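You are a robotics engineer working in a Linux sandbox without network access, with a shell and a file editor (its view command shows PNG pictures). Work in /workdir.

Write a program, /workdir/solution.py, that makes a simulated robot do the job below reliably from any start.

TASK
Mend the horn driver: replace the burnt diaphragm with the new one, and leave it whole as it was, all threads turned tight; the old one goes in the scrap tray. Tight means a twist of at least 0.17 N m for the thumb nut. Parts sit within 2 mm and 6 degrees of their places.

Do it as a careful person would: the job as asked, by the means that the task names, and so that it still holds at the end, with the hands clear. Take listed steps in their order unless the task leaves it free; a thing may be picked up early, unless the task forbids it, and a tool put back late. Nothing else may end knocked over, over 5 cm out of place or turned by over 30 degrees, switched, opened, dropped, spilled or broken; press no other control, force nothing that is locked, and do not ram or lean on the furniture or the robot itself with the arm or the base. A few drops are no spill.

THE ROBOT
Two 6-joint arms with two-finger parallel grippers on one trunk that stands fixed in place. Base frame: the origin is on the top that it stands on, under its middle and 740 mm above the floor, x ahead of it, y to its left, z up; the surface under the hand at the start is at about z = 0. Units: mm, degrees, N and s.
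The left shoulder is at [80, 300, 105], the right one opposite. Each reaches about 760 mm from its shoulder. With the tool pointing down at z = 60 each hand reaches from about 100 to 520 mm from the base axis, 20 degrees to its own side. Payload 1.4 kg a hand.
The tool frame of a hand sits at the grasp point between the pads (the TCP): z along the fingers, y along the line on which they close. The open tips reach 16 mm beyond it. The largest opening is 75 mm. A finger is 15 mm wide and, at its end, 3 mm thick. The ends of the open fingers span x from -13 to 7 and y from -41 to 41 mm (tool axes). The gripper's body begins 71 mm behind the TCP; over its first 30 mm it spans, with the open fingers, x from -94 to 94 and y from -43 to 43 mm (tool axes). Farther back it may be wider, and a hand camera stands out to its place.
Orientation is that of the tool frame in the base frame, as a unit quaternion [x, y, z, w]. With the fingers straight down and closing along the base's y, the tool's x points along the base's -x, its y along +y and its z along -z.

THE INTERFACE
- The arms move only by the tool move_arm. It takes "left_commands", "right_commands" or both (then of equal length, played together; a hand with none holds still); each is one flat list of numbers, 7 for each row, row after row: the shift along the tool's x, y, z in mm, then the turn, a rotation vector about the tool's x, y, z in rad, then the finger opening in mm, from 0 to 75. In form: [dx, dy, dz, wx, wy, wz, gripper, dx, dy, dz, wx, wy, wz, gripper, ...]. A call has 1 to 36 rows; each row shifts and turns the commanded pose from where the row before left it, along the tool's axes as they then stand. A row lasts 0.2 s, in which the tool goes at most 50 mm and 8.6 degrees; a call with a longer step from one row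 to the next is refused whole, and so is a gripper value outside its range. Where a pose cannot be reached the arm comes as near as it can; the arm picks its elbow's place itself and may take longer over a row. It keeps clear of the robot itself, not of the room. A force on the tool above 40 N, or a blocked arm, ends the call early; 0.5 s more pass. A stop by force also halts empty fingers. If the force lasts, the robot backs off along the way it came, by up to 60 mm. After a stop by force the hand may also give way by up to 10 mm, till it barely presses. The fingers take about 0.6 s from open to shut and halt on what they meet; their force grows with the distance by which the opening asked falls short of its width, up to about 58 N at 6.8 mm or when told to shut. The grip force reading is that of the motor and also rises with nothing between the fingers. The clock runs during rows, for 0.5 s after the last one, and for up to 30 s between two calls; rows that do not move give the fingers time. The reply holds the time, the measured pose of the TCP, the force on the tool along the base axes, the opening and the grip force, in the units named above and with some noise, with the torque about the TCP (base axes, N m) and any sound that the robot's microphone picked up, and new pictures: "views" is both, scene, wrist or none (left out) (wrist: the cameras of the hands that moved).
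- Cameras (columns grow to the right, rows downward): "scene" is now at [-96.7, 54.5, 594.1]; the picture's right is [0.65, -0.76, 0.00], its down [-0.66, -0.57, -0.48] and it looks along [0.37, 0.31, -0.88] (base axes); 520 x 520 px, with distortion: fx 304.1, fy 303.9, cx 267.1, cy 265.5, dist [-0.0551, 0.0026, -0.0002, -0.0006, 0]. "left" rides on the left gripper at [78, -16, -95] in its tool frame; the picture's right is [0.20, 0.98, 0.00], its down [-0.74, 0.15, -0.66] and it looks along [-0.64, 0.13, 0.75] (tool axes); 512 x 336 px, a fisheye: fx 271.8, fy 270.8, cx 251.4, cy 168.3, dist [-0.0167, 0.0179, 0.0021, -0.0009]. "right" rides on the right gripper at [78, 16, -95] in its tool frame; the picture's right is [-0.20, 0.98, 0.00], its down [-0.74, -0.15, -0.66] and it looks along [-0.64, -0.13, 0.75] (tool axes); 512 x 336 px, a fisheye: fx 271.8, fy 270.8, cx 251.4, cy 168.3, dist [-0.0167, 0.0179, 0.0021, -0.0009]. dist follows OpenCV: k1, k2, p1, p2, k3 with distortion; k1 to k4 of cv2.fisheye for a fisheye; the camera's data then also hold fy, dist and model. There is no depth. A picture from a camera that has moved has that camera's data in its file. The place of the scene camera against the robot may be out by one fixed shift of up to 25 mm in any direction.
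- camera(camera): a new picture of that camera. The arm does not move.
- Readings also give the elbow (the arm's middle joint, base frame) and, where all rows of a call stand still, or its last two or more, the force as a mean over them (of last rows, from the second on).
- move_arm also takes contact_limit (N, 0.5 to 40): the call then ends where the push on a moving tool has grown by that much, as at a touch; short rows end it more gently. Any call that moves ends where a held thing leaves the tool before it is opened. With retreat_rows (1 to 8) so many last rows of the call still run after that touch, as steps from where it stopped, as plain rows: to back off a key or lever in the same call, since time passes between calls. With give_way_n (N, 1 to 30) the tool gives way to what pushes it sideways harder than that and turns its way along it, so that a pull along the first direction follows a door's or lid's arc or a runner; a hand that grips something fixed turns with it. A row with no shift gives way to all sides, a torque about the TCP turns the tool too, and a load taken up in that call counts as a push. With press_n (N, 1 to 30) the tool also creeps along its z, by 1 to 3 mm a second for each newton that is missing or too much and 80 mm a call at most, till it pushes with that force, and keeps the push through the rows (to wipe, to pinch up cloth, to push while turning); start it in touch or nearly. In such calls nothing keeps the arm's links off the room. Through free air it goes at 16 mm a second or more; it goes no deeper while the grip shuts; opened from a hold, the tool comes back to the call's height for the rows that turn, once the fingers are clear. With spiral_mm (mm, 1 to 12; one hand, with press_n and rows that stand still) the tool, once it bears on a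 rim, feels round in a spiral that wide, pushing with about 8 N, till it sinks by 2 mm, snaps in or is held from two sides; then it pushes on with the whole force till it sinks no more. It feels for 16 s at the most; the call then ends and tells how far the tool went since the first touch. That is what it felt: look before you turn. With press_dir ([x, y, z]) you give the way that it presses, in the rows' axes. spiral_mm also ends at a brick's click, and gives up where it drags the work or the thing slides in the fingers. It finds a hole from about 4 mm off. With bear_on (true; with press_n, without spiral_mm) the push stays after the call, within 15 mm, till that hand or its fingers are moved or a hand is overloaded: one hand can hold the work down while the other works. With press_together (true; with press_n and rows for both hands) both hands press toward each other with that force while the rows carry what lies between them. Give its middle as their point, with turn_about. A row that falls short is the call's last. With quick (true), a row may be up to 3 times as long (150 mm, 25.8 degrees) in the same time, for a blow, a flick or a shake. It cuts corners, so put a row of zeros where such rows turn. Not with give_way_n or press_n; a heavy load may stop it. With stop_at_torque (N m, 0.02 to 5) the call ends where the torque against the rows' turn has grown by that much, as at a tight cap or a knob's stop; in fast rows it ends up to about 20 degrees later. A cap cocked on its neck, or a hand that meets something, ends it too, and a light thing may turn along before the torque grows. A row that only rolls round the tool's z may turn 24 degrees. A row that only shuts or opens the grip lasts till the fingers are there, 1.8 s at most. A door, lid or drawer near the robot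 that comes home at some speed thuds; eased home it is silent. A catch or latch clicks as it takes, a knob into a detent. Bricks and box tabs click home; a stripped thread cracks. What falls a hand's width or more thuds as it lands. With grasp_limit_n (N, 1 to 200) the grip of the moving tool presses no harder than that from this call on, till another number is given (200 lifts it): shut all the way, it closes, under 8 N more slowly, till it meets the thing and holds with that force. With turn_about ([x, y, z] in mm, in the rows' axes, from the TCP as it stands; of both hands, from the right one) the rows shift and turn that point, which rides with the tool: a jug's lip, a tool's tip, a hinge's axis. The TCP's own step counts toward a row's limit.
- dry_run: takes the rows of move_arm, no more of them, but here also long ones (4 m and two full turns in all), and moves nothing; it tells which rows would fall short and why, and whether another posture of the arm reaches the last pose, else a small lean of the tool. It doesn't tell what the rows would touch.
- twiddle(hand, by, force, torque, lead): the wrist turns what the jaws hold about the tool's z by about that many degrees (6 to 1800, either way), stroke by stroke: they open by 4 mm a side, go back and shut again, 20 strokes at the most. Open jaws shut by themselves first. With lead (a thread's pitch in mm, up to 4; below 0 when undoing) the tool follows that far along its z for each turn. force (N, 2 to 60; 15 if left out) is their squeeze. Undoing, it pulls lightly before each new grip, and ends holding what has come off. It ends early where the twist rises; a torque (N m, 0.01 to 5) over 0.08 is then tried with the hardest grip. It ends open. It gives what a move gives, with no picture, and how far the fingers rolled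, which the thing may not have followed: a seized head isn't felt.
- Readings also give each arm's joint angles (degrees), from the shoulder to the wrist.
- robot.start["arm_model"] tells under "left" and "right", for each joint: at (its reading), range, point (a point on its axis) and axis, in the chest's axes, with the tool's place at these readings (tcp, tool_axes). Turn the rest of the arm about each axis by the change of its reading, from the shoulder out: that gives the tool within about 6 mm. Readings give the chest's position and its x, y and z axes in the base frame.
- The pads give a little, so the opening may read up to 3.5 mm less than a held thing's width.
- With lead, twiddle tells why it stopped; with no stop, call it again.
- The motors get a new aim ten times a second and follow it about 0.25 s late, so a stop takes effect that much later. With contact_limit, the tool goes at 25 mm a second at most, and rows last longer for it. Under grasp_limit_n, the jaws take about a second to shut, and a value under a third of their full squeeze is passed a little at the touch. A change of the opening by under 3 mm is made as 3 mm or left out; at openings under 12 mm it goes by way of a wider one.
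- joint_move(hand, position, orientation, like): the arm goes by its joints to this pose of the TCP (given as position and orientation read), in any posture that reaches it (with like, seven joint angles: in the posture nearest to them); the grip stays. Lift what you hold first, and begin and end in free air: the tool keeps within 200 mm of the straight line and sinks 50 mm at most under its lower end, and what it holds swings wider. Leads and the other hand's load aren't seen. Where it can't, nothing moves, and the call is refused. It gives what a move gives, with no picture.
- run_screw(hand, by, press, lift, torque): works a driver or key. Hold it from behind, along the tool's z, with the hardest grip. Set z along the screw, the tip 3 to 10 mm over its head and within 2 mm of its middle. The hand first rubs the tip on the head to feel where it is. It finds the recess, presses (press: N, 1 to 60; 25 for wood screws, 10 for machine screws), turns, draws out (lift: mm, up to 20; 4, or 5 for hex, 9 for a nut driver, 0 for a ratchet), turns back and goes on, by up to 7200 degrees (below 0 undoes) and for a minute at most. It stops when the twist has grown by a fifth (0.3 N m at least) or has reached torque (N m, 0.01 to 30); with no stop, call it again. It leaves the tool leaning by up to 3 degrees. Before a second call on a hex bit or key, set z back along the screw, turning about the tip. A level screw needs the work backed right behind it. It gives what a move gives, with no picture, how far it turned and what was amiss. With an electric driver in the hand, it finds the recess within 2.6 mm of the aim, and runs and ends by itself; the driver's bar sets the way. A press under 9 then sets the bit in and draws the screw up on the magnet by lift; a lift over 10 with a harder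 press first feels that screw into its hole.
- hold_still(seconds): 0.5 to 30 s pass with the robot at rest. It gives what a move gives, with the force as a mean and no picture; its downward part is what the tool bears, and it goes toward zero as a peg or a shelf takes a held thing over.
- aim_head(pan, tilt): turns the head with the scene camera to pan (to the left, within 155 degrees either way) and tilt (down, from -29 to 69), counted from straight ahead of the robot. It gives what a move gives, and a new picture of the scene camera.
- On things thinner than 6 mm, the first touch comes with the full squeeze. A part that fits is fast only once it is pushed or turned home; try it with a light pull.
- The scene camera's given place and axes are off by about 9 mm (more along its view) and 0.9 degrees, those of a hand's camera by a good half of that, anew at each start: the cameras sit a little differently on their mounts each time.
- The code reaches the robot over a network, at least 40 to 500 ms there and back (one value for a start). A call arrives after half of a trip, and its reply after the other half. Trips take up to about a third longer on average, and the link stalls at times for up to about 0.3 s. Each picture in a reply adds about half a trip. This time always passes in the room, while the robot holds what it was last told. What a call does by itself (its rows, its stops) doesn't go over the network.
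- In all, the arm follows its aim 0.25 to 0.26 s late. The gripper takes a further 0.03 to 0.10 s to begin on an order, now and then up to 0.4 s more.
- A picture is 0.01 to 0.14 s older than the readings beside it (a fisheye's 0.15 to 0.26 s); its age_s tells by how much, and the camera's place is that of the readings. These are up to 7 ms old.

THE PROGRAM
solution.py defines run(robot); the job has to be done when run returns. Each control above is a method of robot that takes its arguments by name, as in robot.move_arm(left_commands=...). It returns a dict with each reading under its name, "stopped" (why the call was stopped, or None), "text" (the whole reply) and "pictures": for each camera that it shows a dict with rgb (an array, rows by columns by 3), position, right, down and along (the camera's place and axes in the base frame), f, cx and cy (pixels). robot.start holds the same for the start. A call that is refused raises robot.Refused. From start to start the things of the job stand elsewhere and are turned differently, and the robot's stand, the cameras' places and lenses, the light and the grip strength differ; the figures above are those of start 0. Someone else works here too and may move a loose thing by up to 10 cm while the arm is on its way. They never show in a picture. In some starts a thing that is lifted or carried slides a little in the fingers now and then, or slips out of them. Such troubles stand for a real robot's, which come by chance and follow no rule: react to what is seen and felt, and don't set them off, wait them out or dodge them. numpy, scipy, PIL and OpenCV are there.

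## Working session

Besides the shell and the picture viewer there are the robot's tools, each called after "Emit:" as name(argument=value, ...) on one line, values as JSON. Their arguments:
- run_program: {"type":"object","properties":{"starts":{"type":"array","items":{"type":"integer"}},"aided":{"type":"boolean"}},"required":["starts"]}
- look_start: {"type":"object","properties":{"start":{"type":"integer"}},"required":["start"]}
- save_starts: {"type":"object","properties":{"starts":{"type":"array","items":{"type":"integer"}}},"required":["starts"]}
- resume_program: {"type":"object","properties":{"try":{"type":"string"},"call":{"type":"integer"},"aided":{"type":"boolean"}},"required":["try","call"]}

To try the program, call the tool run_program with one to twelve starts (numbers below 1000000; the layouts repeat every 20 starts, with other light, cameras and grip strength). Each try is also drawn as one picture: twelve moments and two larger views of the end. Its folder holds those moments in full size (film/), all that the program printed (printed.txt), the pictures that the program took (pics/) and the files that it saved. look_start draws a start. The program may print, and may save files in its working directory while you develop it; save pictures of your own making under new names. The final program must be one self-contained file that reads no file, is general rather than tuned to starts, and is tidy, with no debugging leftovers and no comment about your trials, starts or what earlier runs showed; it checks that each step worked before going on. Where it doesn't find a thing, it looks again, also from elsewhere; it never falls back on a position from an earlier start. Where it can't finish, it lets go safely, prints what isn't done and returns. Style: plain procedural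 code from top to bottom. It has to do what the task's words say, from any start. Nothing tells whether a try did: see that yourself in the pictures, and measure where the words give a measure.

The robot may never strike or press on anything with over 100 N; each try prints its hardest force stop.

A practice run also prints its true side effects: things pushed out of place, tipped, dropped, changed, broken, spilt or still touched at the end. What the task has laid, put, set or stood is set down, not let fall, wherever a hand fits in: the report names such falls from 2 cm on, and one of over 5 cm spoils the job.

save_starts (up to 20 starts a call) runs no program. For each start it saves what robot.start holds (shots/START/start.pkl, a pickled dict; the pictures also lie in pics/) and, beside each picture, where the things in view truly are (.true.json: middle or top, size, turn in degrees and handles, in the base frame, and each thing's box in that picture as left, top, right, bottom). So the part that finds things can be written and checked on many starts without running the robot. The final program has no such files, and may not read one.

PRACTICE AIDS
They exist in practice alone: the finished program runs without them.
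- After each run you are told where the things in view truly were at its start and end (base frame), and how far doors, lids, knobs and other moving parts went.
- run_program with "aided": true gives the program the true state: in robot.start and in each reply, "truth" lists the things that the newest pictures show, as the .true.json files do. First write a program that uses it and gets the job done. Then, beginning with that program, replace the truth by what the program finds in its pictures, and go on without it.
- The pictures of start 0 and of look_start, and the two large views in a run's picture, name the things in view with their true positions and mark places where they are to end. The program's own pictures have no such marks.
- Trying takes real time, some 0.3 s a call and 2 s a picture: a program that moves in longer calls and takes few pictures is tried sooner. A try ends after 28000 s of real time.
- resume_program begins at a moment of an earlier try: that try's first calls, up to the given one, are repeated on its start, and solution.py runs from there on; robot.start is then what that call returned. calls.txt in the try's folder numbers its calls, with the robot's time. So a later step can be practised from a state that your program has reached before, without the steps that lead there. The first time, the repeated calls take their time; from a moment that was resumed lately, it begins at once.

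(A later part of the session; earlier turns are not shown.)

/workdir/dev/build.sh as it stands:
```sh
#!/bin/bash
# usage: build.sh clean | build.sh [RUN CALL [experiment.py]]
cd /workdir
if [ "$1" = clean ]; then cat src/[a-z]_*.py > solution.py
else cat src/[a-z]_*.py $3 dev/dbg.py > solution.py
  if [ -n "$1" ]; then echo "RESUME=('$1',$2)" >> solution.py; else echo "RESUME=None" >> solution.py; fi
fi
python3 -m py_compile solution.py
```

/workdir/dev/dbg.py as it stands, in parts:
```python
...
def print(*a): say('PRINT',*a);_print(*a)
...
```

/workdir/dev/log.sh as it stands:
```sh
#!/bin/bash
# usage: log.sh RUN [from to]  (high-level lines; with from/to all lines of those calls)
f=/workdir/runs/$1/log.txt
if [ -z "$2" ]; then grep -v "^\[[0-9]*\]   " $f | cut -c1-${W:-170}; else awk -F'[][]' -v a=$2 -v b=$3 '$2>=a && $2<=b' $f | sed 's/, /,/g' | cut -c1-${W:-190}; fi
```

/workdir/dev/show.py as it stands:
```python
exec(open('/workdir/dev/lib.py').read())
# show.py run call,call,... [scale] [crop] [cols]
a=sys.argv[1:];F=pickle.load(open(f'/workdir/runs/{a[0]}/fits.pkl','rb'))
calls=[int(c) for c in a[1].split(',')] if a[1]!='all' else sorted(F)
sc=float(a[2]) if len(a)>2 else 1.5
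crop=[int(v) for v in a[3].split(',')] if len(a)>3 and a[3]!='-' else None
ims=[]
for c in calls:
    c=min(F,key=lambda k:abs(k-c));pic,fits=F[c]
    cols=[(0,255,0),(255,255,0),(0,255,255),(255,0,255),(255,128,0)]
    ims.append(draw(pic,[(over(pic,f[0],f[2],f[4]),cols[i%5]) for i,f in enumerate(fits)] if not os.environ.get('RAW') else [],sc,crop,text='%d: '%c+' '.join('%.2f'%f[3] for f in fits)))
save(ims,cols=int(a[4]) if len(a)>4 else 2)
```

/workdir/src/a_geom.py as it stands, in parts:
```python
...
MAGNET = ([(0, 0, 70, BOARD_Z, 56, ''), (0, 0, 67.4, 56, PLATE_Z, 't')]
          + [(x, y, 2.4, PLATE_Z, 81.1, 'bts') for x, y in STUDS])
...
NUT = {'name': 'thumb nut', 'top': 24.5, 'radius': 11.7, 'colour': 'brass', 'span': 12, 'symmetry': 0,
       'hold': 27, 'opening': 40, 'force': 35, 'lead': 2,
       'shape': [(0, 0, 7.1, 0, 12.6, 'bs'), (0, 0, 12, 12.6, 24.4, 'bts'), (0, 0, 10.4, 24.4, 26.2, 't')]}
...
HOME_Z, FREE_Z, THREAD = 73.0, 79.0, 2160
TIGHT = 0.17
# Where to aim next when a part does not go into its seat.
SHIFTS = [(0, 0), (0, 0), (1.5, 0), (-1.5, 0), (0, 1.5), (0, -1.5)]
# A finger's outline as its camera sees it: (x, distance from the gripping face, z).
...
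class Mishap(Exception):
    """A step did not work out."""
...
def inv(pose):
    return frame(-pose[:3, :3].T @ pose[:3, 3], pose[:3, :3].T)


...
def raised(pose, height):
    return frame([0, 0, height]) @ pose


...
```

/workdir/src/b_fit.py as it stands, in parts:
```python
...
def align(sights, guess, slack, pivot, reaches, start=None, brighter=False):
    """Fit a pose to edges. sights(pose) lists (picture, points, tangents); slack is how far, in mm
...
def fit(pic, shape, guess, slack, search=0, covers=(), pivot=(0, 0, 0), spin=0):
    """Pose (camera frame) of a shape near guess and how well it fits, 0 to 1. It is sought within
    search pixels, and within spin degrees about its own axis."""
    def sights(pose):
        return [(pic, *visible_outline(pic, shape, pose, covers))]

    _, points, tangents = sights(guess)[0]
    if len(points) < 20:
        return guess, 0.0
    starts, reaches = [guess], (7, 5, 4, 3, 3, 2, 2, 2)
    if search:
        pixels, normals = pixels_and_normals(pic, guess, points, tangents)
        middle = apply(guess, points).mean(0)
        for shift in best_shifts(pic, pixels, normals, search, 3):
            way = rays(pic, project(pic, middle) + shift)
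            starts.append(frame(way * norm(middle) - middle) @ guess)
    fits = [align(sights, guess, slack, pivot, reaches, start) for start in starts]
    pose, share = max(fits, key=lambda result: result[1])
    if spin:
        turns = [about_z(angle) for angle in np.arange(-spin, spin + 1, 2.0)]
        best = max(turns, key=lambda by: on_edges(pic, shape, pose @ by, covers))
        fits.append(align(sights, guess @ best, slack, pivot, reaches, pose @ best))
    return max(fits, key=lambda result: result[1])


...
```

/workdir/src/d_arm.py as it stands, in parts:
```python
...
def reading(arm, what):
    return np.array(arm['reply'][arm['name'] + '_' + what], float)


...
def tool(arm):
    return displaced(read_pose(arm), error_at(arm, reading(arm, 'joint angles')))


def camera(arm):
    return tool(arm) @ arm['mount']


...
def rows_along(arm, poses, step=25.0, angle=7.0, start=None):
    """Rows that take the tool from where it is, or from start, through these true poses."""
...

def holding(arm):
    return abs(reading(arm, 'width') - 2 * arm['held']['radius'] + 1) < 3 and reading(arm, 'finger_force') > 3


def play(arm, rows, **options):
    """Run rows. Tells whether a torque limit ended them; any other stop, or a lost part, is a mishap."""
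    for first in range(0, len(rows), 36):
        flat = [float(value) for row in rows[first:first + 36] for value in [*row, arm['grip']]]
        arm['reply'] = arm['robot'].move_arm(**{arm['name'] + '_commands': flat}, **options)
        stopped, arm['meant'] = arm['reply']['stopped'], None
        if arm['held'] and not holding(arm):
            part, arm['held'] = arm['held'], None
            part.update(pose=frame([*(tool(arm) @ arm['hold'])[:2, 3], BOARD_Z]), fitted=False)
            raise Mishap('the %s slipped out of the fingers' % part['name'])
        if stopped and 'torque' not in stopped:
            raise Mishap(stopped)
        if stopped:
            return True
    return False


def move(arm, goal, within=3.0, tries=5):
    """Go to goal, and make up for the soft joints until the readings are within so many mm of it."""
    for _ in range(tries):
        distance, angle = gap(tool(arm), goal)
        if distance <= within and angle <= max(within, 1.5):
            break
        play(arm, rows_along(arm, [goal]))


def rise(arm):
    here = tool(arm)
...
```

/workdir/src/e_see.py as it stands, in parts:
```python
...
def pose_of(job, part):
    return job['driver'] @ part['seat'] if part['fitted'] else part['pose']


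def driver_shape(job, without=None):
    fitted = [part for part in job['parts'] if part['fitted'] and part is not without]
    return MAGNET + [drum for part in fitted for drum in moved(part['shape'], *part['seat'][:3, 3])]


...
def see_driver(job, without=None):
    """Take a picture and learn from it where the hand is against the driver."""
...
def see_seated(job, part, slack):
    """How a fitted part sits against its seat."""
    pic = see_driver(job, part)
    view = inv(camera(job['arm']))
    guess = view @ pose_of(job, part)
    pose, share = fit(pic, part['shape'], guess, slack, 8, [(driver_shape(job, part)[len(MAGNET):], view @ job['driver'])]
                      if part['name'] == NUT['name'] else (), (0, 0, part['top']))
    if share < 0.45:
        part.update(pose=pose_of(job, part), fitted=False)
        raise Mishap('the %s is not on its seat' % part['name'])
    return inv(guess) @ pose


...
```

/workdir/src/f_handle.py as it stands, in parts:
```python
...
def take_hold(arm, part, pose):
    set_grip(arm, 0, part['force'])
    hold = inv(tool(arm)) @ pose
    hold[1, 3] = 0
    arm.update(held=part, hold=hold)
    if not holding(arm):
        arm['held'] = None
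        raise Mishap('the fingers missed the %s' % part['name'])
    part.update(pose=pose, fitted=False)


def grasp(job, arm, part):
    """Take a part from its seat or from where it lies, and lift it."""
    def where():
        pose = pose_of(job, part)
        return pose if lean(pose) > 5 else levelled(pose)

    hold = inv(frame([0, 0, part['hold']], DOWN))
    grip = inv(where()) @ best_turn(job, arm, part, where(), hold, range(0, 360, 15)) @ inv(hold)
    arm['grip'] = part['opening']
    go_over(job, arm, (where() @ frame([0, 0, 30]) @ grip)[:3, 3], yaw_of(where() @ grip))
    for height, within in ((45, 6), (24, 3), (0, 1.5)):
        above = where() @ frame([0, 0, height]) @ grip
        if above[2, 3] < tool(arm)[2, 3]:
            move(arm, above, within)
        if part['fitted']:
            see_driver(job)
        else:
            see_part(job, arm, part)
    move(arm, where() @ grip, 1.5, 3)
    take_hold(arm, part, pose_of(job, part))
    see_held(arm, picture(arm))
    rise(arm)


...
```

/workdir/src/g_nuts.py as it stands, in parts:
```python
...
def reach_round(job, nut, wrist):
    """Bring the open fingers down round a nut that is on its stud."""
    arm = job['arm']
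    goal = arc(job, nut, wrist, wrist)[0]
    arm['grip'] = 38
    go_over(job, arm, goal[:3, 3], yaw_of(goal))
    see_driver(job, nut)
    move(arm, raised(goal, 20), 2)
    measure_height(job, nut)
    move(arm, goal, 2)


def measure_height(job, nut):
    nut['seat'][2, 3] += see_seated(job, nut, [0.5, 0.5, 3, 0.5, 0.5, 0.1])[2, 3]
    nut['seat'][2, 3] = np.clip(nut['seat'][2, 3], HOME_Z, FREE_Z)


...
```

```bash
cd /workdir && W=260 dev/log.sh 013_start4 210 226; W=220 dev/log.sh 013_start1 118 124; python3 dev/show.py 013_start1 120,123 2 - 2
```

```text
[210]   . aim_ l 1 [0,0,0] 0 g0 pan=-10 tilt=58 t 358.4 [286.4,177.7,136.6] F [-0.4,0.0,1.0] M [0.01,0.01,0.02] w 68.5 0.2 j [79.5,-4.5]  
[210] <tray_in [-85.4,-16.3,598.7]/31 [300.0,0.0,0.0] -> [269.0,464.0,36.0]
[211]   . move l 6 [51.8,116.6,3.1] -28 g60  t 360.4 [286.8,306.2,135.5] F [0.7,-0.8,0.4] M [0.0,0.01,0.01] w 60.3 0.0 j [78.9,-6.0]  
[212]   . move l 1 [0.0,0.0,0.0] 0 g60 views=wrist t 361.2 [286.7,306.4,135.5] F [0.8,-0.4,0.6] M [0.03,-0.01,0.02] w 60.3 0.1 j [78.9,-6.0]  
[212]   truth ['thumb nu 398,266,29 t0 y-65']
[212]   fit n=8 q 0.86 d [-0.4,1.0,0.6] [-0.9,0.1,0.1]
[213]   . move l 1 [2.8,1.4,23.7] 0 g60  t 362.2 [283.6,308.6,112.0] F [1.2,-0.7,1.1] M [0.02,0.04,0.02] w 60.3 0.1 j [73.7,-6.5]  
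[214]   . move l 1 [0.0,0.0,0.0] 0 g60 views=wrist t 363.1 [283.5,308.7,111.9] F [1.4,-0.1,1.5] M [0.01,0.0,0.04] w 60.3 0.1 j [73.7,-6.4]  
[214]   fit n=8 q 0.93 d [0.0,-0.2,-0.4] [0.1,-0.1,-0.1]
[215]   . move l 1 [-0.6,-0.5,24.4] 0 g60  t 364.1 [283.3,307.8,88.8] F [1.1,0.1,1.6] M [-0.03,0.01,-0.01] w 60.3 0.0 j [68.0,-6.4]  
[216]   . move l 1 [0.0,0.0,0.0] 0 g60 views=wrist t 365.0 [283.6,308.1,88.7] F [1.1,0.1,1.0] M [0.02,0.04,-0.01] w 60.3 0.0 j [67.9,-6.4]  
[216]   fit n=8 q 0.9 d [0.2,-1.1,-0.3] [0.4,-0.0,-0.3]
[217]   . move l 1 [-0.2,-1.0,1.4] 0 g60  t 366.0 [283.6,307.5,87.3] F [0.6,0.6,0.9] M [-0.04,0.04,-0.03] w 60.3 0.0 j [67.6,-6.3]  
[218]   . move l 2 [0.0,0.0,0.0] 0 g0 grasp=12 t 368.1 [283.1,307.2,86.5] F [0.0,-0.3,0.8] M [0.01,0.01,-0.01] w 44.1 8.5 j [67.5,-6.2]  
[218]   truth ['burnt di 285,306,73 t0 y-90']
[218] <take_hold burnt diaphragm [281.9,309.3,62.0]/0 -> None [-0.49,0.0,23.28] tcp [281.39,309.39,85.28]
[219]   . move l 1 [0.0,0.0,0.0] 0 g0 views=wrist t 368.9 [283.1,307.2,86.5] F [0.5,-0.7,0.1] M [0.03,0.02,-0.03] w 44.1 8.3 j [67.4,-6.2]  
[219]   fit n=3 q 0.88 d [-0.0,0.3,-0.0] [0.4,-0.2,0.0]
[220]   . move l 2 [0.9,0.1,-49.8] 0 g0  t 370.1 [280.8,307.2,130.1] F [-0.5,-0.1,-2.2] M [-0.02,-0.06,-0.04] w 44.1 8.8 j [78.2,-6.2]  
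[220]   truth ['burnt di 283,306,116 t0 y-90']
[221]   . move l 7 [-17.4,147.3,-6.0] -37 g0  t 372.1 [267.3,457.1,141.6] F [-2.0,-1.3,-1.1] M [0.02,-0.03,0.0] w 44.9 0.1 j [80.0,-4.5]  
[221]   truth ['burnt di 271,460,127 t1 y-53']
[221] PRINT Trying again: the burnt diaphragm slipped out of the fingers
[222]   . move l 2 [0.0,0.0,0.0] 0 g58 grasp=200 t 373.3 [267.3,457.7,140.9] F [-1.8,-0.7,-0.6] M [-0.01,0.01,-0.02] w 59.2 0.1 j [79.9,-4.5]  
[222]   truth ['burnt di 238,466,31 t0 y-117']
[223]   . move r 1 [-0.3,-0.1,-10.8] 0 g75  t 374.1 [395.2,-296.2,128.1] F [-0.7,0.0,-0.5] M [0.0,-0.01,-0.01] w 75.0 0.1 j [82.9,0.6]  
[224]   . move l 1 [-0.6,-0.4,4.7] 0 g58  t 375.0 [267.9,457.6,137.7] F [-2.2,-1.2,-1.3] M [0.01,0.04,-0.03] w 59.2 0.2 j [80.0,-4.3]  
[225]   . move l 1 [0.0,0.0,0.0] 0 g58 views=wrist t 375.8 [267.9,457.7,137.8] F [-1.4,-1.1,-0.4] M [0.03,-0.03,0.0] w 59.2 0.0 j [80.0,-4.3]  
[225]   truth ['thumb nu 398,266,29 t0 y-65']
[225]   fit n=3 q 0.94 d [-0.3,0.3,4.4] [0.3,0.5,-0.0]
[225] <part_in left burnt diaphragm -> [234.5,470.5,20.4]/0
[225] <locate burnt diaphragm -> left
[226]   . move l 2 [25.5,24.3,2.3] -7 g60  t 377.0 [237.4,463.5,136.9] F [0.6,1.3,0.8] M [0.03,0.0,-0.02] w 59.2 0.0 j [79.7,-2.7]  
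[118]   . move l 1 [0.0,0.0,0.0] 0 g38 views=wrist t 213.0 [313.6,153.6,139.5] F [0.7,-0.2,1.4] M [0.02,-0.01,0.04] w 38.9 0.0 j [78.9,-96.4]  
[118]   fit n=19 q 0.88 d [1.2,1.4,-1.3] [-0.1,0.1,0.4]
[119]   . move l 1 [3.7,0.0,11.9] 0 g38  t 214.5 [316.0,157.3,128.2] F [1.7,-2.0,0.9] M [0.04,0.01,-0.01] w 38.9 0.1 j [76.1,-97.4]  
[120]   . move l 1 [0.0,0.0,0.0] 0 g38 views=wrist t 215.6 [316.1,157.4,128.1] F [1.6,-1.2,0.7] M [0.05,0.0,-0.01] w 38.9 0.1 j [76.1,-97.4]  
[120]   fit n=19 q 0.83 d [-0.4,-0.1,-0.1] [0.0,0.0,-0.1]
[120]   fit n=3 q 0.82 d [0.2,0.0,0.2] [0.0,-0.0,-0.0]
[120] <see_seated thumb nut [0.5,0.5,3,0.5,0.5,0.1] -> [0.2,0.0,0.2]/0
[120] <measure_height thumb nut -> None 73.18
[121]   . move l 1 [-1.1,0.9,20.5] 0 g38  t 217.2 [317.9,155.2,112.8] F [1.2,-0.9,1.3] M [0.05,0.02,-0.01] w 38.9 0.1 j [71.7,-97.0]  
[122]   . move l 1 [-0.7,-2.0,5.2] 0 g38  t 218.3 [315.3,156.2,106.3] F [-1.2,1.0,-0.1] M [-0.04,0.0,0.0] w 38.9 0.0 j [70.9,-97.1]  
[123]   . move l 1 [0.0,0.0,0.0] 0 g38 views=wrist t 219.4 [315.3,156.3,106.2] F [-0.4,0.1,0.3] M [-0.03,0.02,0.01] w 38.9 0.0 j [70.9,-97.0]  
[123]   fit n=19 q 0.8 d [-1.3,-1.1,-0.6] [0.3,0.1,-7.8]
[123]   fit n=3 q 0.19 d [0.0,0.1,-3.7] [0.0,0.0,0.0]
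[123] <see_seated MISHAP the thumb nut is not on its seat
[123] <measure_height MISHAP the thumb nut is not on its seat
[123] PRINT Trying again: the thumb nut is not on its seat
[124]   . move l 3 [0.2,-0.4,-30.5] 0 g38  t 221.4 [314.8,158.2,131.4] F [-1.9,1.4,-1.7] M [-0.02,-0.01,-0.02] w 38.9 0.1 j [77.3,-97.1]  
```

View /workdir/pics/a.png

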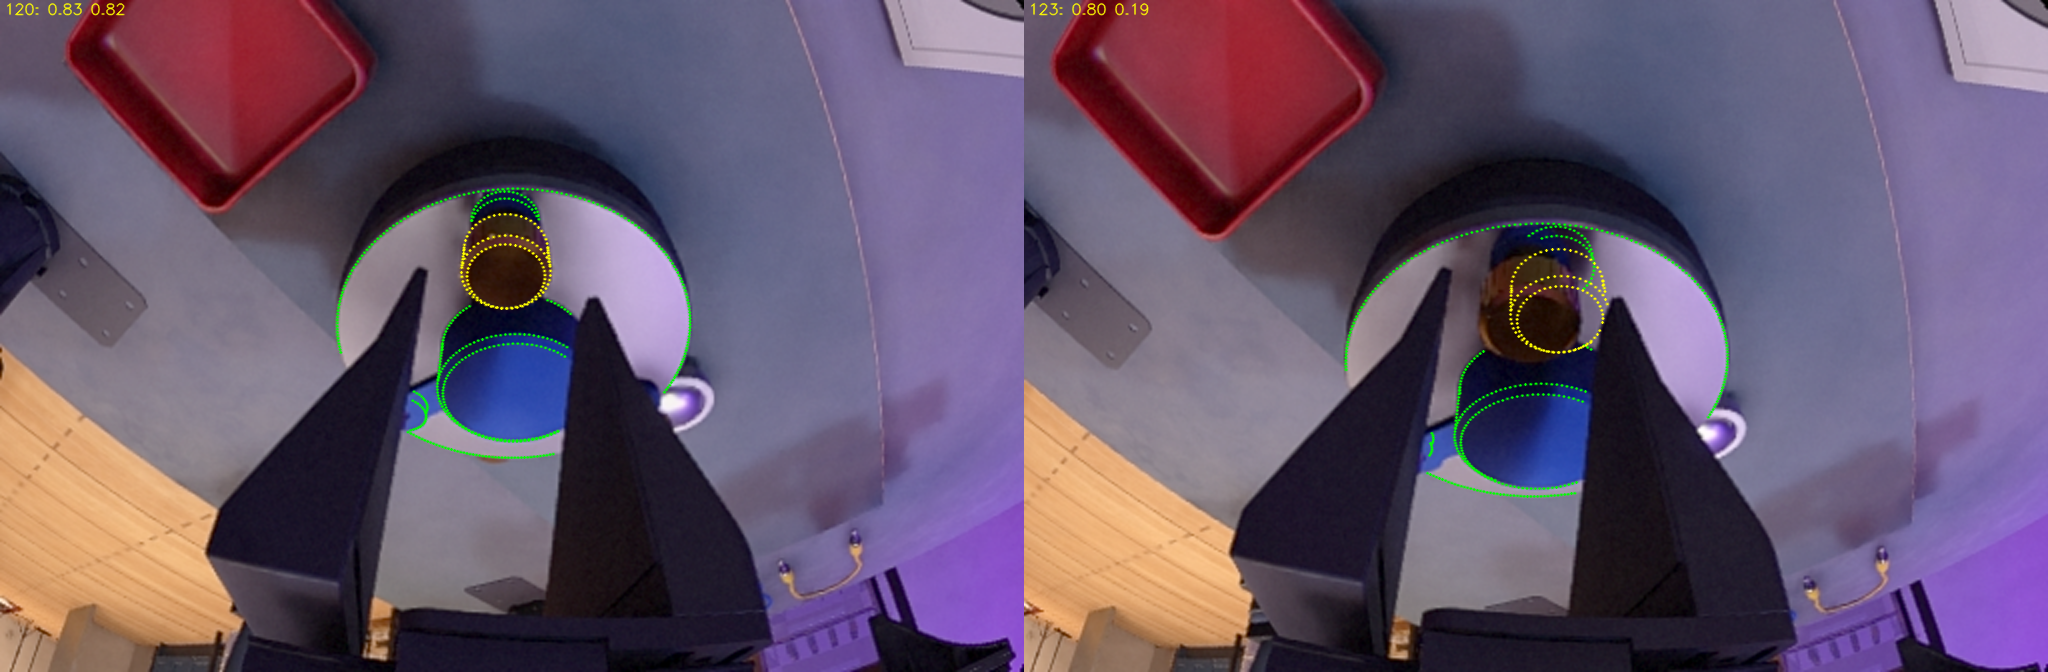

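```bash
cd /workdir && ls -la --time-style=full-iso runs/013_start1/log.txt runs/013_start4/log.txt runs/013_start4/solution.py runs/013_start1/solution.py; sed -n 218,224p runs/013_start4/calls.txt | cut -c1-200; cat runs/013_start4/printed.txt | cut -c1-200 | head; nproc
cp solution.py /tmp/sol_backup.py
cat > solution.py <<'E'
import numpy as np
def show(r):
    t=[x for x in r.get('truth',[]) if 'burnt' in x['name']]
    print(r['time_s'],r['left_position'],r['left_width'],r['left_finger_force'],r['stopped'],t and (t[0]['centre'],t[0].get('tilt')))
def run(robot):
    show(robot.start)
    for k in range(5):
        r=robot.move_arm(left_commands=[0,0,0,0,0,0,0.],views='wrist');show(r)
E
```

```text
-rw-r--r-- 1 agent agent 39813 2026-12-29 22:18:43.135617297 +0000 runs/013_start1/log.txt
-rw-r--r-- 1 agent agent 63494 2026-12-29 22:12:12.124357163 +0000 runs/013_start1/solution.py
-rw-r--r-- 1 agent agent 63496 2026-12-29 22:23:22.071917791 +0000 runs/013_start4/log.txt
-rw-r--r-- 1 agent agent 63494 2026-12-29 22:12:12.126465143 +0000 runs/013_start4/solution.py
218 368.1 s move_arm
219 368.9 s move_arm
220 370.1 s move_arm
221 372.1 s move_arm
222 373.3 s move_arm
223 374.1 s move_arm
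224 375.0 s move_arm
Trying again: the burnt diaphragm slipped out of the fingers
Trying again: stopped in row 1 (left hand): the force on the tool passed its limit at 44 N (the readings are from after the stop); the commanded pose is now the measured one
Trying again: stopped in row 1 (left hand): the force on the tool passed its limit at 44 N (the readings are from after the stop); the commanded pose is now the measured one
Trying again: stopped in row 1 (left hand): the force on the tool passed its limit at 42 N (the readings are from after the stop); the commanded pose is now the measured one
Trying again: stopped in row 1 (left hand): the force on the tool passed its limit at 47 N (the readings are from after the stop); the commanded pose is now the measured one
Not done: lay the burnt diaphragm in the scrap tray; fit the new diaphragm; fit the back cap; screw on and tighten thumb nut 3; screw on and tighten thumb nut 2; screw on and tighten thumb nut 1
2
```

Emit:
resume_program(try="013_start4", call=221, aided=true)

```text
start 4: the program ran to its end; ended at 377 s after 5 calls; force stops 0; side effects: hd burnt is still touched; picture: runs/014_start4/film.png
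truly, at the start (base frame, mm): new diaphragm middle [287.0, 85.0, 27.0], turned -7.0 degrees; driver back cap middle [271.0, 305.0, 80.0], turned -90.0 degrees; thumb nut middle [229.0, 305.0, 86.0], turned -90.0 degrees; thumb nut middle [313.0, 257.0, 86.0], turned -90.0 degrees; thumb nut middle [313.0, 353.0, 86.0], turned -90.0 degrees; scrap tray inside top [255.0, 460.0, 20.0], turned -90.0 degrees; yellow patch lead middle [370.0, -300.0, 3.0]; horn driver magnet middle [285.0, 305.0, 49.0], turned -90.0 degrees; yellow patch plug middle [413.0, -194.0, 7.0], turned 0.0 degrees; driver board middle [315.0, 210.0, 12.0], turned -90.0 degrees; yellow patch plug middle [327.0, -194.0, 7.0], turned 0.0 degrees; blue patch plug middle [288.0, -194.0, 7.0], turned 0.0 degrees; blue patch lead middle [245.0, -300.0, 3.0]; driver leaflet middle [579.0, 446.0, 133.0], turned -90.0 degrees; scrap tray middle [255.0, 460.0, 29.0], turned -90.0 degrees; blue patch plug middle [202.0, -194.0, 7.0], turned 0.0 degrees
truly, at the end (base frame, mm): new diaphragm middle [287.0, 85.0, 27.0], turned -7.0 degrees; driver back cap middle [314.0, 189.0, 28.0], turned -90.0 degrees; thumb nut middle [231.0, 213.0, 29.0], turned 66.0 degrees; thumb nut middle [398.0, 266.0, 29.0], turned -65.0 degrees; thumb nut middle [365.0, 385.0, 29.0], turned -67.0 degrees; burnt diaphragm middle [272.0, 461.0, 127.0], turned -53.0 degrees; scrap tray inside top [255.0, 460.0, 20.0], turned -90.0 degrees; scrap tray middle [255.0, 460.0, 29.0], turned -90.0 degrees; yellow patch lead middle [370.0, -300.0, 3.0]; yellow patch plug middle [413.0, -194.0, 7.0], turned 0.0 degrees; yellow patch plug middle [327.0, -194.0, 7.0], turned 0.0 degrees; horn driver magnet middle [285.0, 305.0,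 49.0], turned -90.0 degrees; blue patch plug middle [288.0, -194.0, 7.0], turned 0.0 degrees; blue patch lead middle [245.0, -300.0, 3.0]; red patch plug middle [288.0, 614.0, 7.0], turned 180.0 degrees; green patch plug middle [327.0, 614.0, 7.0], turned -180.0 degrees
372.1 [267.2, 457.1, 141.6] 44.9 0.2 None []
372.9 [267.2, 457.5, 141.6] 44.1 8.1 None ([272.0, 460.0, 127.0], 1)
373.9 [267.3, 458.1, 141.0] 44.1 8.1 None ([272.0, 461.0, 127.0], 1)
374.8 [267.3, 458.0, 141.1] 44.1 8.7 None ([272.0, 461.0, 127.0], 1)
375.6 [267.3, 458.0, 141.2] 44.1 8.4 None ([272.0, 461.0, 127.0], 1)
376.5 [267.3, 458.0, 141.2] 44.1 8.7 None ([272.0, 461.0, 127.0], 1)
```

```bash
cd /workdir
python3 - <<'E'
import re
def sub(f,a,b):
    s=open(f).read(); assert s.count(a)==1,(f,a,s.count(a)); open(f,'w').write(s.replace(a,b))
sub('src/b_fit.py',"""        fits.append(align(sights, guess @ best, slack, pivot, reaches, pose @ best))
    return max(fits, key=lambda result: result[1])
""","""        turned = align(sights, guess @ best, slack, pivot, reaches, pose @ best)
        if turned[1] > share + 0.04:
            return turned
    return pose, share
""")
sub('src/d_arm.py',"""def holding(arm):
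    return abs(reading(arm, 'width') - 2 * arm['held']['radius'] + 1) < 3 and reading(arm, 'finger_force') > 3


""","")
sub('src/d_arm.py',"""        stopped, arm['meant'] = arm['reply']['stopped'], None
        if arm['held'] and not holding(arm):
""","""        stopped, arm['meant'] = arm['reply']['stopped'] or '', None
        if arm['held'] and ('left the tool' in stopped or reading(arm, 'width') < arm['held']['radius']):
""")
sub('src/d_arm.py',"""def move(arm, goal, within=3.0, tries=5):""","""def move(arm, goal, within=3.0, tries=5, **options):""")
sub('src/d_arm.py',"""        play(arm, rows_along(arm, [goal]))


def rise""","""        play(arm, rows_along(arm, [goal]), **options)


def rise""")
sub('src/f_handle.py',"""    hold = inv(tool(arm)) @ pose
    hold[1, 3] = 0
    arm.update(held=part, hold=hold)
    if not holding(arm):
        arm['held'] = None
        raise Mishap('the fingers missed the %s' % part['name'])
""","""    if abs(reading(arm, 'width') - 2 * part['radius'] + 1) > 3 or reading(arm, 'finger_force') < 3:
        raise Mishap('the fingers missed the %s' % part['name'])
    hold = inv(tool(arm)) @ pose
    hold[1, 3] = 0
    arm.update(held=part, hold=hold)
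""")
sub('src/f_handle.py',"""            move(arm, above, within)
""","""            move(arm, above, within, contact_limit=None if height else TOUCH)
""")
sub('src/f_handle.py',"""    move(arm, where() @ grip, 1.5, 3)
""","""    move(arm, where() @ grip, 1.5, 3, contact_limit=TOUCH)
""")
sub('src/d_arm.py',"""    for first in range(0, len(rows), 36):
""","""    options = {name: value for name, value in options.items() if value is not None}
    for first in range(0, len(rows), 36):
""")
sub('src/a_geom.py',"TIGHT = 0.17\n","TIGHT = 0.17\nTOUCH = 9.0\n")
sub('src/e_see.py',"""    pic = see_driver(job, part)
    view = inv(camera(job['arm']))
    guess = view @ pose_of(job, part)
    pose, share = fit(pic, part['shape'], guess, slack, 8, [(driver_shape(job, part)[len(MAGNET):], view @ job['driver'])]
                      if part['name'] == NUT['name'] else (), (0, 0, part['top']))
    if share < 0.45:
        part.update(pose=pose_of(job, part), fitted=False)
        raise Mishap('the %s is not on its seat' % part['name'])
    return inv(guess) @ pose
""","""    arm, nut = job['arm'], part['name'] == NUT['name']
    for again in (False, True):
        if again:
            rise(arm)
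        pic = see_driver(job, part if again or not nut else None)
        view = inv(camera(arm))
        guess = view @ pose_of(job, part)
        covers = [(driver_shape(job, part)[len(MAGNET):], view @ job['driver'])] if nut else []
        pose, share = fit(pic, part['shape'], guess, np.add(slack, 3 * again), 8 + 12 * again, covers, (0, 0, part['top']))
        if share > 0.45 and again and nut:
            raise Mishap('the hand was not over the thumb nut')
        if share > 0.45:
            return inv(guess) @ pose
    part.update(pose=pose_of(job, part), fitted=False)
    raise Mishap('the %s is not on its seat' % part['name'])
""")
sub('src/g_nuts.py',"""    see_driver(job, nut)
    move(arm, raised(goal, 20), 2)
    measure_height(job, nut)
    move(arm, goal, 2)
""","""    see_driver(job)
    move(arm, raised(goal, 20), 2)
    measure_height(job, nut)
    move(arm, goal, 2, contact_limit=TOUCH)
""")
sub('src/g_nuts.py',"""            see_driver(job, nut)
""","""            see_driver(job)
""")
E
dev/build.sh && python3 dev/lint.py; tail -1 solution.py
```

```text
unused [] long []
RESUME=None
```

Emit:
run_program(starts=[0,1,2,4,7], aided=true)

```text
start 0: the program ran to its end; ended at 186 s after 120 calls; force stops 0; side effects: none; picture: runs/015_start0/film.png
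truly, at the start (base frame, mm): new diaphragm middle [170.0, 98.0, 18.0], turned 153.0 degrees; driver back cap middle [271.0, 305.0, 80.0], turned -90.0 degrees; thumb nut middle [229.0, 305.0, 86.0], turned -90.0 degrees; thumb nut middle [313.0, 257.0, 86.0], turned -90.0 degrees; thumb nut middle [313.0, 353.0, 86.0], turned -90.0 degrees; scrap tray inside top [255.0, 460.0, 20.0], turned -90.0 degrees; yellow patch lead middle [370.0, -300.0, 3.0]; horn driver magnet middle [285.0, 305.0, 49.0], turned -90.0 degrees; yellow patch plug middle [413.0, -194.0, 7.0], turned 0.0 degrees; driver board middle [315.0, 210.0, 12.0], turned -90.0 degrees; yellow patch plug middle [327.0, -194.0, 7.0], turned 0.0 degrees; blue patch plug middle [288.0, -194.0, 7.0], turned 0.0 degrees; blue patch lead middle [245.0, -300.0, 3.0]; scrap tray middle [255.0, 460.0, 29.0], turned -90.0 degrees; blue patch plug middle [202.0, -194.0, 7.0], turned 0.0 degrees; driver leaflet middle [587.0, 500.0, 133.0], turned -87.0 degrees
truly, at the end (base frame, mm): new diaphragm middle [170.0, 98.0, 18.0], turned 154.0 degrees; driver back cap middle [271.0, 305.0, 80.0], turned -90.0 degrees; thumb nut middle [361.0, 385.0, 29.0], turned -52.0 degrees; thumb nut middle [313.0, 257.0, 86.0], turned -90.0 degrees; thumb nut middle [313.0, 354.0, 86.0], turned -90.0 degrees; scrap tray inside top [255.0, 460.0, 20.0], turned -90.0 degrees; yellow patch lead middle [370.0, -300.0, 3.0]; horn driver magnet middle [285.0, 305.0, 49.0], turned -90.0 degrees; yellow patch plug middle [413.0, -194.0, 7.0], turned 0.0 degrees; yellow patch plug middle [327.0, -194.0, 7.0], turned 0.0 degrees; driver board middle [315.0, 210.0, 12.0], turned -90.0 degrees; blue patch plug middle [288.0, -194.0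, 7.0], turned 0.0 degrees; blue patch lead middle [245.0, -300.0, 3.0]; blue patch plug middle [202.0, -194.0, 7.0], turned 0.0 degrees; scrap tray middle [255.0, 460.0, 29.0], turned -90.0 degrees; driver leaflet middle [587.0, 500.0, 133.0], turned -87.0 degrees
Trying again: the thumb nut is not where it was
Trying again: the thumb nut is not where it was
Trying again: the thumb nut is not where it was
Trying again: the thumb nut is not where it was
Trying again: the thumb nut is not where it was
Not done: take off thumb nut 1; take off thumb nut 2; take off thumb nut 3; take off the back cap; lay the burnt diaphragm in the scrap tray; fit the new diaphragm; fit the back cap; screw on and tighten thumb nut 3; screw on and tighten thumb nut 2; screw on and tighten thumb nut 1

start 1: the program ran to its end; ended at 1476 s after 830 calls; force stops 0; side effects: none; picture: runs/015_start1/film.png
truly, at the start (base frame, mm): new diaphragm middle [193.0, -156.0, 27.0], turned -21.0 degrees; driver back cap middle [271.0, 105.0, 80.0], turned -90.0 degrees; thumb nut middle [229.0, 105.0, 86.0], turned -90.0 degrees; thumb nut middle [313.0, 57.0, 86.0], turned -90.0 degrees; thumb nut middle [313.0, 153.0, 86.0], turned -90.0 degrees; scrap tray inside top [255.0, 260.0, 20.0], turned -90.0 degrees; yellow patch plug middle [413.0, -394.0, 7.0], turned 0.0 degrees; green patch plug middle [413.0, 414.0, 7.0], turned 180.0 degrees; yellow patch plug middle [327.0, -394.0, 7.0], turned 0.0 degrees; scrap tray middle [255.0, 260.0, 29.0], turned -90.0 degrees; driver leaflet middle [584.0, 318.0, 133.0], turned -88.0 degrees; green patch plug middle [327.0, 414.0, 7.0], turned -180.0 degrees; blue patch plug middle [288.0, -394.0, 7.0], turned 0.0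 degrees; red patch plug middle [288.0, 414.0, 7.0], turned 180.0 degrees; horn driver magnet middle [285.0, 105.0, 49.0], turned -90.0 degrees; yellow patch lead middle [370.0, -500.0, 3.0]
truly, at the end (base frame, mm): driver back cap middle [292.0, 93.0, 79.0], turned 30.0 degrees; thumb nut middle [229.0, 106.0, 86.0], turned -10.0 degrees; thumb nut middle [313.0, 57.0, 86.0], turned 26.0 degrees; thumb nut middle [313.0, 154.0, 86.0], turned 108.0 degrees; burnt diaphragm middle [259.0, 261.0, 31.0], turned -61.0 degrees; scrap tray inside top [255.0, 260.0, 20.0], turned -90.0 degrees; yellow patch plug middle [413.0, -394.0, 7.0], turned 0.0 degrees; yellow patch plug middle [327.0, -394.0, 7.0], turned 0.0 degrees; scrap tray middle [255.0, 260.0, 29.0], turned -90.0 degrees; driver leaflet middle [584.0, 318.0, 133.0], turned -88.0 degrees; green patch plug middle [413.0, 414.0, 7.0], turned 180.0 degrees; blue patch plug middle [288.0, -394.0, 7.0], turned 0.0 degrees; green patch plug middle [327.0, 414.0, 7.0], turned -180.0 degrees; red patch plug middle [288.0, 414.0, 7.0], turned 180.0 degrees; horn driver magnet middle [285.0, 105.0, 49.0], turned -90.0 degrees; yellow patch lead middle [370.0, -500.0, 3.0]
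The horn driver is mended.

start 2: the program ran to its end; ended at 794 s after 574 calls; force stops 0; side effects: none; picture: runs/015_start2/film.png
truly, at the start (base frame, mm): new diaphragm middle [290.0, -211.0, 27.0], turned 120.0 degrees; driver back cap middle [271.0, 105.0, 80.0], turned -90.0 degrees; thumb nut middle [229.0, 105.0, 86.0], turned -90.0 degrees; thumb nut middle [313.0, 57.0, 86.0], turned -90.0 degrees; thumb nut middle [313.0, 153.0, 86.0], turned -90.0 degrees; scrap tray inside top [255.0, 260.0, 20.0], turned -90.0 degrees; yellow patch plug middle [413.0, -394.0, 7.0], turned 0.0 degrees; green patch plug middle [413.0, 414.0, 7.0], turned 180.0 degrees; scrap tray middle [255.0, 260.0, 29.0], turned -90.0 degrees; yellow patch plug middle [327.0, -394.0, 7.0], turned 0.0 degrees; driver leaflet middle [571.0, 351.0, 133.0], turned -89.0 degrees; green patch plug middle [327.0, 414.0, 7.0], turned -180.0 degrees; blue patch plug middle [288.0, -394.0, 7.0], turned 0.0 degrees; red patch plug middle [288.0, 414.0, 7.0], turned 180.0 degrees; horn driver magnet middle [285.0, 105.0, 49.0], turned -90.0 degrees; yellow patch lead middle [370.0, -500.0, 3.0]
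truly, at the end (base frame, mm): driver back cap middle [292.0, 93.0, 80.0], turned 30.0 degrees; thumb nut middle [231.0, 18.0, 29.0], turned -113.0 degrees; thumb nut middle [256.0, -35.0, 28.0], turned 4.0 degrees; thumb nut middle [390.0, 72.0, 29.0], turned -68.0 degrees; burnt diaphragm middle [260.0, 260.0, 31.0], turned -59.0 degrees; scrap tray inside top [255.0, 260.0, 20.0], turned -90.0 degrees; yellow patch plug middle [413.0, -394.0, 7.0], turned 0.0 degrees; yellow patch plug middle [327.0, -394.0, 7.0], turned 0.0 degrees; green patch plug middle [413.0, 414.0, 7.0], turned 180.0 degrees; scrap tray middle [255.0, 260.0, 29.0], turned -90.0 degrees; driver leaflet middle [571.0, 351.0, 133.0], turned -89.0 degrees; green patch plug middle [327.0, 414.0, 7.0], turned -180.0 degrees; blue patch plug middle [288.0, -394.0, 7.0], turned 0.0 degrees; red patch plug middle [288.0, 414.0, 7.0], turned 180.0 degrees; horn driver magnet middle [285.0, 105.0, 49.0], turned -90.0 degrees; yellow patch lead middle [370.0, -500.0, 3.0]
Trying again: the thumb nut is not on its seat
Trying again: the fingers missed the thumb nut
Trying again: the fingers missed the thumb nut
Trying again: the fingers missed the thumb nut
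Trying again: the thumb nut is not where it was
Not done: screw on and tighten thumb nut 3; screw on and tighten thumb nut 2; screw on and tighten thumb nut 1

start 4: the program ran to its end; ended at 981 s after 667 calls; force stops 0; side effects: none; picture: runs/015_start4/film.png
truly, at the start (base frame, mm): new diaphragm middle [287.0, 85.0, 27.0], turned -7.0 degrees; driver back cap middle [271.0, 305.0, 80.0], turned -90.0 degrees; thumb nut middle [229.0, 305.0, 86.0], turned -90.0 degrees; thumb nut middle [313.0, 257.0, 86.0], turned -90.0 degrees; thumb nut middle [313.0, 353.0, 86.0], turned -90.0 degrees; scrap tray inside top [255.0, 460.0, 20.0], turned -90.0 degrees; yellow patch lead middle [370.0, -300.0, 3.0]; horn driver magnet middle [285.0, 305.0, 49.0], turned -90.0 degrees; yellow patch plug middle [413.0, -194.0, 7.0], turned 0.0 degrees; driver board middle [315.0, 210.0, 12.0], turned -90.0 degrees; yellow patch plug middle [327.0, -194.0, 7.0], turned 0.0 degrees; blue patch plug middle [288.0, -194.0, 7.0], turned 0.0 degrees; blue patch lead middle [245.0, -300.0, 3.0]; driver leaflet middle [579.0, 446.0, 133.0], turned -90.0 degrees; scrap tray middle [255.0, 460.0, 29.0], turned -90.0 degrees; blue patch plug middle [202.0, -194.0, 7.0], turned 0.0 degrees
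truly, at the end (base frame, mm): driver back cap middle [271.0, 306.0, 79.0], turned -90.0 degrees; thumb nut middle [229.0, 305.0, 86.0], turned -126.0 degrees; thumb nut middle [313.0, 257.0, 86.0], turned 17.0 degrees; thumb nut middle [313.0, 354.0, 86.0], turned 25.0 degrees; burnt diaphragm middle [256.0, 459.0, 31.0], turned -45.0 degrees; yellow patch lead middle [370.0, -300.0, 3.0]; horn driver magnet middle [285.0, 305.0, 49.0], turned -90.0 degrees; yellow patch plug middle [413.0, -194.0, 7.0], turned 0.0 degrees; yellow patch plug middle [327.0, -194.0, 7.0], turned 0.0 degrees; driver board middle [315.0, 210.0, 12.0], turned -90.0 degrees; blue patch plug middle [288.0, -194.0, 7.0], turned 0.0 degrees; blue patch lead middle [245.0, -300.0, 3.0]; driver leaflet middle [579.0, 446.0, 133.0], turned -90.0 degrees; scrap tray middle [255.0, 460.0, 29.0], turned -90.0 degrees; blue patch plug middle [202.0, -194.0, 7.0], turned 0.0 degrees; green patch plug middle [413.0, 614.0, 7.0], turned 180.0 degrees
Trying again: the back cap slipped out of the fingers
Trying again: the back cap does not go into its seat
The horn driver is mended.

start 7: the program ran to its end; ended at 1019 s after 576 calls; force stops 0; side effects: none; picture: runs/015_start7/film.png
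truly, at the start (base frame, mm): new diaphragm middle [304.0, 76.0, 27.0], turned 54.0 degrees; driver back cap middle [271.0, 305.0, 80.0], turned -90.0 degrees; thumb nut middle [229.0, 305.0, 86.0], turned -90.0 degrees; thumb nut middle [313.0, 257.0, 86.0], turned -90.0 degrees; thumb nut middle [313.0, 353.0, 86.0], turned -90.0 degrees; scrap tray inside top [255.0, 460.0, 20.0], turned -90.0 degrees; yellow patch lead middle [370.0, -300.0, 3.0]; horn driver magnet middle [285.0, 305.0, 49.0], turned -90.0 degrees; yellow patch plug middle [413.0, -194.0, 7.0], turned 0.0 degrees; driver board middle [315.0, 210.0, 12.0], turned -90.0 degrees; yellow patch plug middle [327.0, -194.0, 7.0], turned 0.0 degrees; blue patch plug middle [288.0, -194.0, 7.0], turned 0.0 degrees; blue patch lead middle [245.0, -300.0, 3.0]; scrap tray middle [255.0, 460.0, 29.0], turned -90.0 degrees; blue patch plug middle [202.0, -194.0, 7.0], turned 0.0 degrees; driver leaflet middle [584.0, 483.0, 133.0], turned -85.0 degrees
truly, at the end (base frame, mm): driver back cap middle [270.0, 305.0, 79.0], turned -89.0 degrees; thumb nut middle [229.0, 305.0, 86.0], turned 22.0 degrees; thumb nut middle [313.0, 257.0, 86.0], turned 34.0 degrees; thumb nut middle [313.0, 354.0, 86.0], turned 22.0 degrees; yellow patch lead middle [370.0, -300.0, 3.0]; horn driver magnet middle [285.0, 305.0, 49.0], turned -90.0 degrees; yellow patch plug middle [413.0, -194.0, 7.0], turned 0.0 degrees; yellow patch plug middle [327.0, -194.0, 7.0], turned 0.0 degrees; driver board middle [315.0, 210.0, 12.0], turned -90.0 degrees; blue patch plug middle [288.0, -194.0, 7.0], turned 0.0 degrees; blue patch lead middle [245.0, -300.0, 3.0]; scrap tray middle [255.0, 460.0, 29.0], turned -90.0 degrees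; blue patch plug middle [202.0, -194.0, 7.0], turned 0.0 degrees; driver leaflet middle [584.0, 483.0, 133.0], turned -85.0 degrees; green patch plug middle [413.0, 614.0, 7.0], turned 180.0 degrees; red patch plug middle [288.0, 614.0, 7.0], turned 180.0 degrees
The horn driver is mended.
```

```bash
cd /workdir && for s in 0 1 2 4 7; do echo == $s; tail -1 runs/015_start$s/log.txt; grep -h "<tighten\|twist_felt\|bring_to_seat\|see_seated [nb]" runs/015_start$s/log.txt | cut -c1-150 | grep -v "twist_felt 4" | head -30; done
```

```text
== 0
[120] real time 223.27
== 1
[830] real time 2361.12
[334] <bring_to_seat new diaphragm 0 -> -0.34
[339] <see_seated new diaphragm [2, 2, 2, 3, 3, 3] -> [0.3, 0.6, 0.1]/0
[375] <bring_to_seat back cap 0 -> 0.02
[380] <see_seated back cap [2, 2, 2, 3, 3, 3] -> [-0.7, -0.2, 0.8]/0
[413] <bring_to_seat thumb nut 0 -> 2.8
[431] <bring_to_seat thumb nut 0 -> 2.77
[453] <bring_to_seat thumb nut 0 -> 2.92
[473] <bring_to_seat thumb nut 0 -> 0.98
[525] <twist_felt 14 0.04 -> [0.01, 0.01, -0.02, -0.04, 0.01, -0.02, 0.0, 0.01, -0.05, -0.01, -0.04, 0.01, 0.0, -0.02]
[526] <tighten thumb nut -> -0.02
[541] <twist_felt 14 0.02 -> [0.1, 0.16, 0.24, 0.34]
[542] <tighten thumb nut -> 0.29
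[575] <bring_to_seat thumb nut 0 -> 3.56
[594] <bring_to_seat thumb nut 0 -> 3.53
[610] <bring_to_seat thumb nut 0 -> 3.42
[625] <bring_to_seat thumb nut 0 -> 3.12
[640] <bring_to_seat thumb nut 0 -> 3.36
[657] <bring_to_seat thumb nut 0 -> 1.32
[698] <twist_felt 14 0.02 -> [0.18, 0.28, 0.26, 0.35]
[699] <tighten thumb nut -> 0.3
[728] <bring_to_seat thumb nut 0 -> 3.42
[745] <bring_to_seat thumb nut 0 -> 3.43
[765] <bring_to_seat thumb nut 0 -> 3.11
[780] <bring_to_seat thumb nut 0 -> 3.3
[827] <twist_felt 14 0.03 -> [0.17, 0.29, 0.33]
[828] <tighten thumb nut -> 0.31
== 2
[574] real time 1121.59
[356] <bring_to_seat new diaphragm 0 -> 0.13
[361] <see_seated new diaphragm [2, 2, 2, 3, 3, 3] -> [1.0, -0.6, 0.1]/1
[395] <bring_to_seat back cap 0 -> 13.25
[419] <bring_to_seat back cap 0 -> 13.1
[437] <bring_to_seat back cap 0 -> 13.39
[458] <bring_to_seat back cap 0 -> 0.52
[463] <see_seated back cap [2, 2, 2, 3, 3, 3] -> [-0.7, 0.5, 0.7]/0
[497] <bring_to_seat thumb nut 0 -> 1.51
== 4
[667] real time 1615.2
[282] <bring_to_seat new diaphragm 0 -> 0.52
[287] <see_seated new diaphragm [2, 2, 2, 3, 3, 3] -> [0.7, 0.8, -0.3]/1
[318] <bring_to_seat back cap 0 -> 12.9
[333] <bring_to_seat back cap 0 -> 13.32
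[348] <bring_to_seat back cap 0 -> 13.33
[363] <bring_to_seat back cap 0 -> 13.47
[381] <bring_to_seat back cap 0 -> 13.11
[398] <bring_to_seat back cap 0 -> 12.96
[422] <bring_to_seat back cap 0 -> 0.74
[427] <see_seated back cap [2, 2, 2, 3, 3, 3] -> [0.7, 0.1, 0.2]/0
[453] <bring_to_seat thumb nut 0 -> 1.65
[468] <bring_to_seat thumb nut 0 -> 0.07
[511] <twist_felt 14 0.02 -> [0.19, 0.24, 0.29, 0.24, 0.44]
[512] <tighten thumb nut -> 0.34
[551] <bring_to_seat thumb nut 0 -> 2.21
[596] <twist_felt 14 0.02 -> [0.12, 0.2, 0.23, 0.36]
[597] <tighten thumb nut -> 0.3
[625] <bring_to_seat thumb nut 0 -> -1.47
[664] <twist_felt 14 0.02 -> [0.24, 0.23, 0.35]
[665] <tighten thumb nut -> 0.29
== 7
[576] real time 1675.04
[275] <bring_to_seat new diaphragm 0 -> -2.74
[280] <see_seated new diaphragm [2, 2, 2, 3, 3, 3] -> [0.1, 0.8, -0.0]/0
[315] <bring_to_seat back cap 0 -> 0.55
[320] <see_seated back cap [2, 2, 2, 3, 3, 3] -> [-0.1, -0.8, 0.9]/0
[352] <bring_to_seat thumb nut 0 -> 1.08
[396] <twist_felt 14 0.01 -> [0.21, 0.25, 0.3]
[397] <tighten thumb nut -> 0.28
[425] <bring_to_seat thumb nut 0 -> 3.03
[442] <bring_to_seat thumb nut 0 -> 2.62
[457] <bring_to_seat thumb nut 0 -> 0.8
[500] <twist_felt 14 0.02 -> [0.19, 0.24, 0.24, 0.37]
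[501] <tighten thumb nut -> 0.3
[530] <bring_to_seat thumb nut 0 -> 1.71
[572] <twist_felt 14 0.04 -> [0.15, 0.15, 0.22, 0.2, 0.27, 0.29]
[573] <tighten thumb nut -> 0.28
```

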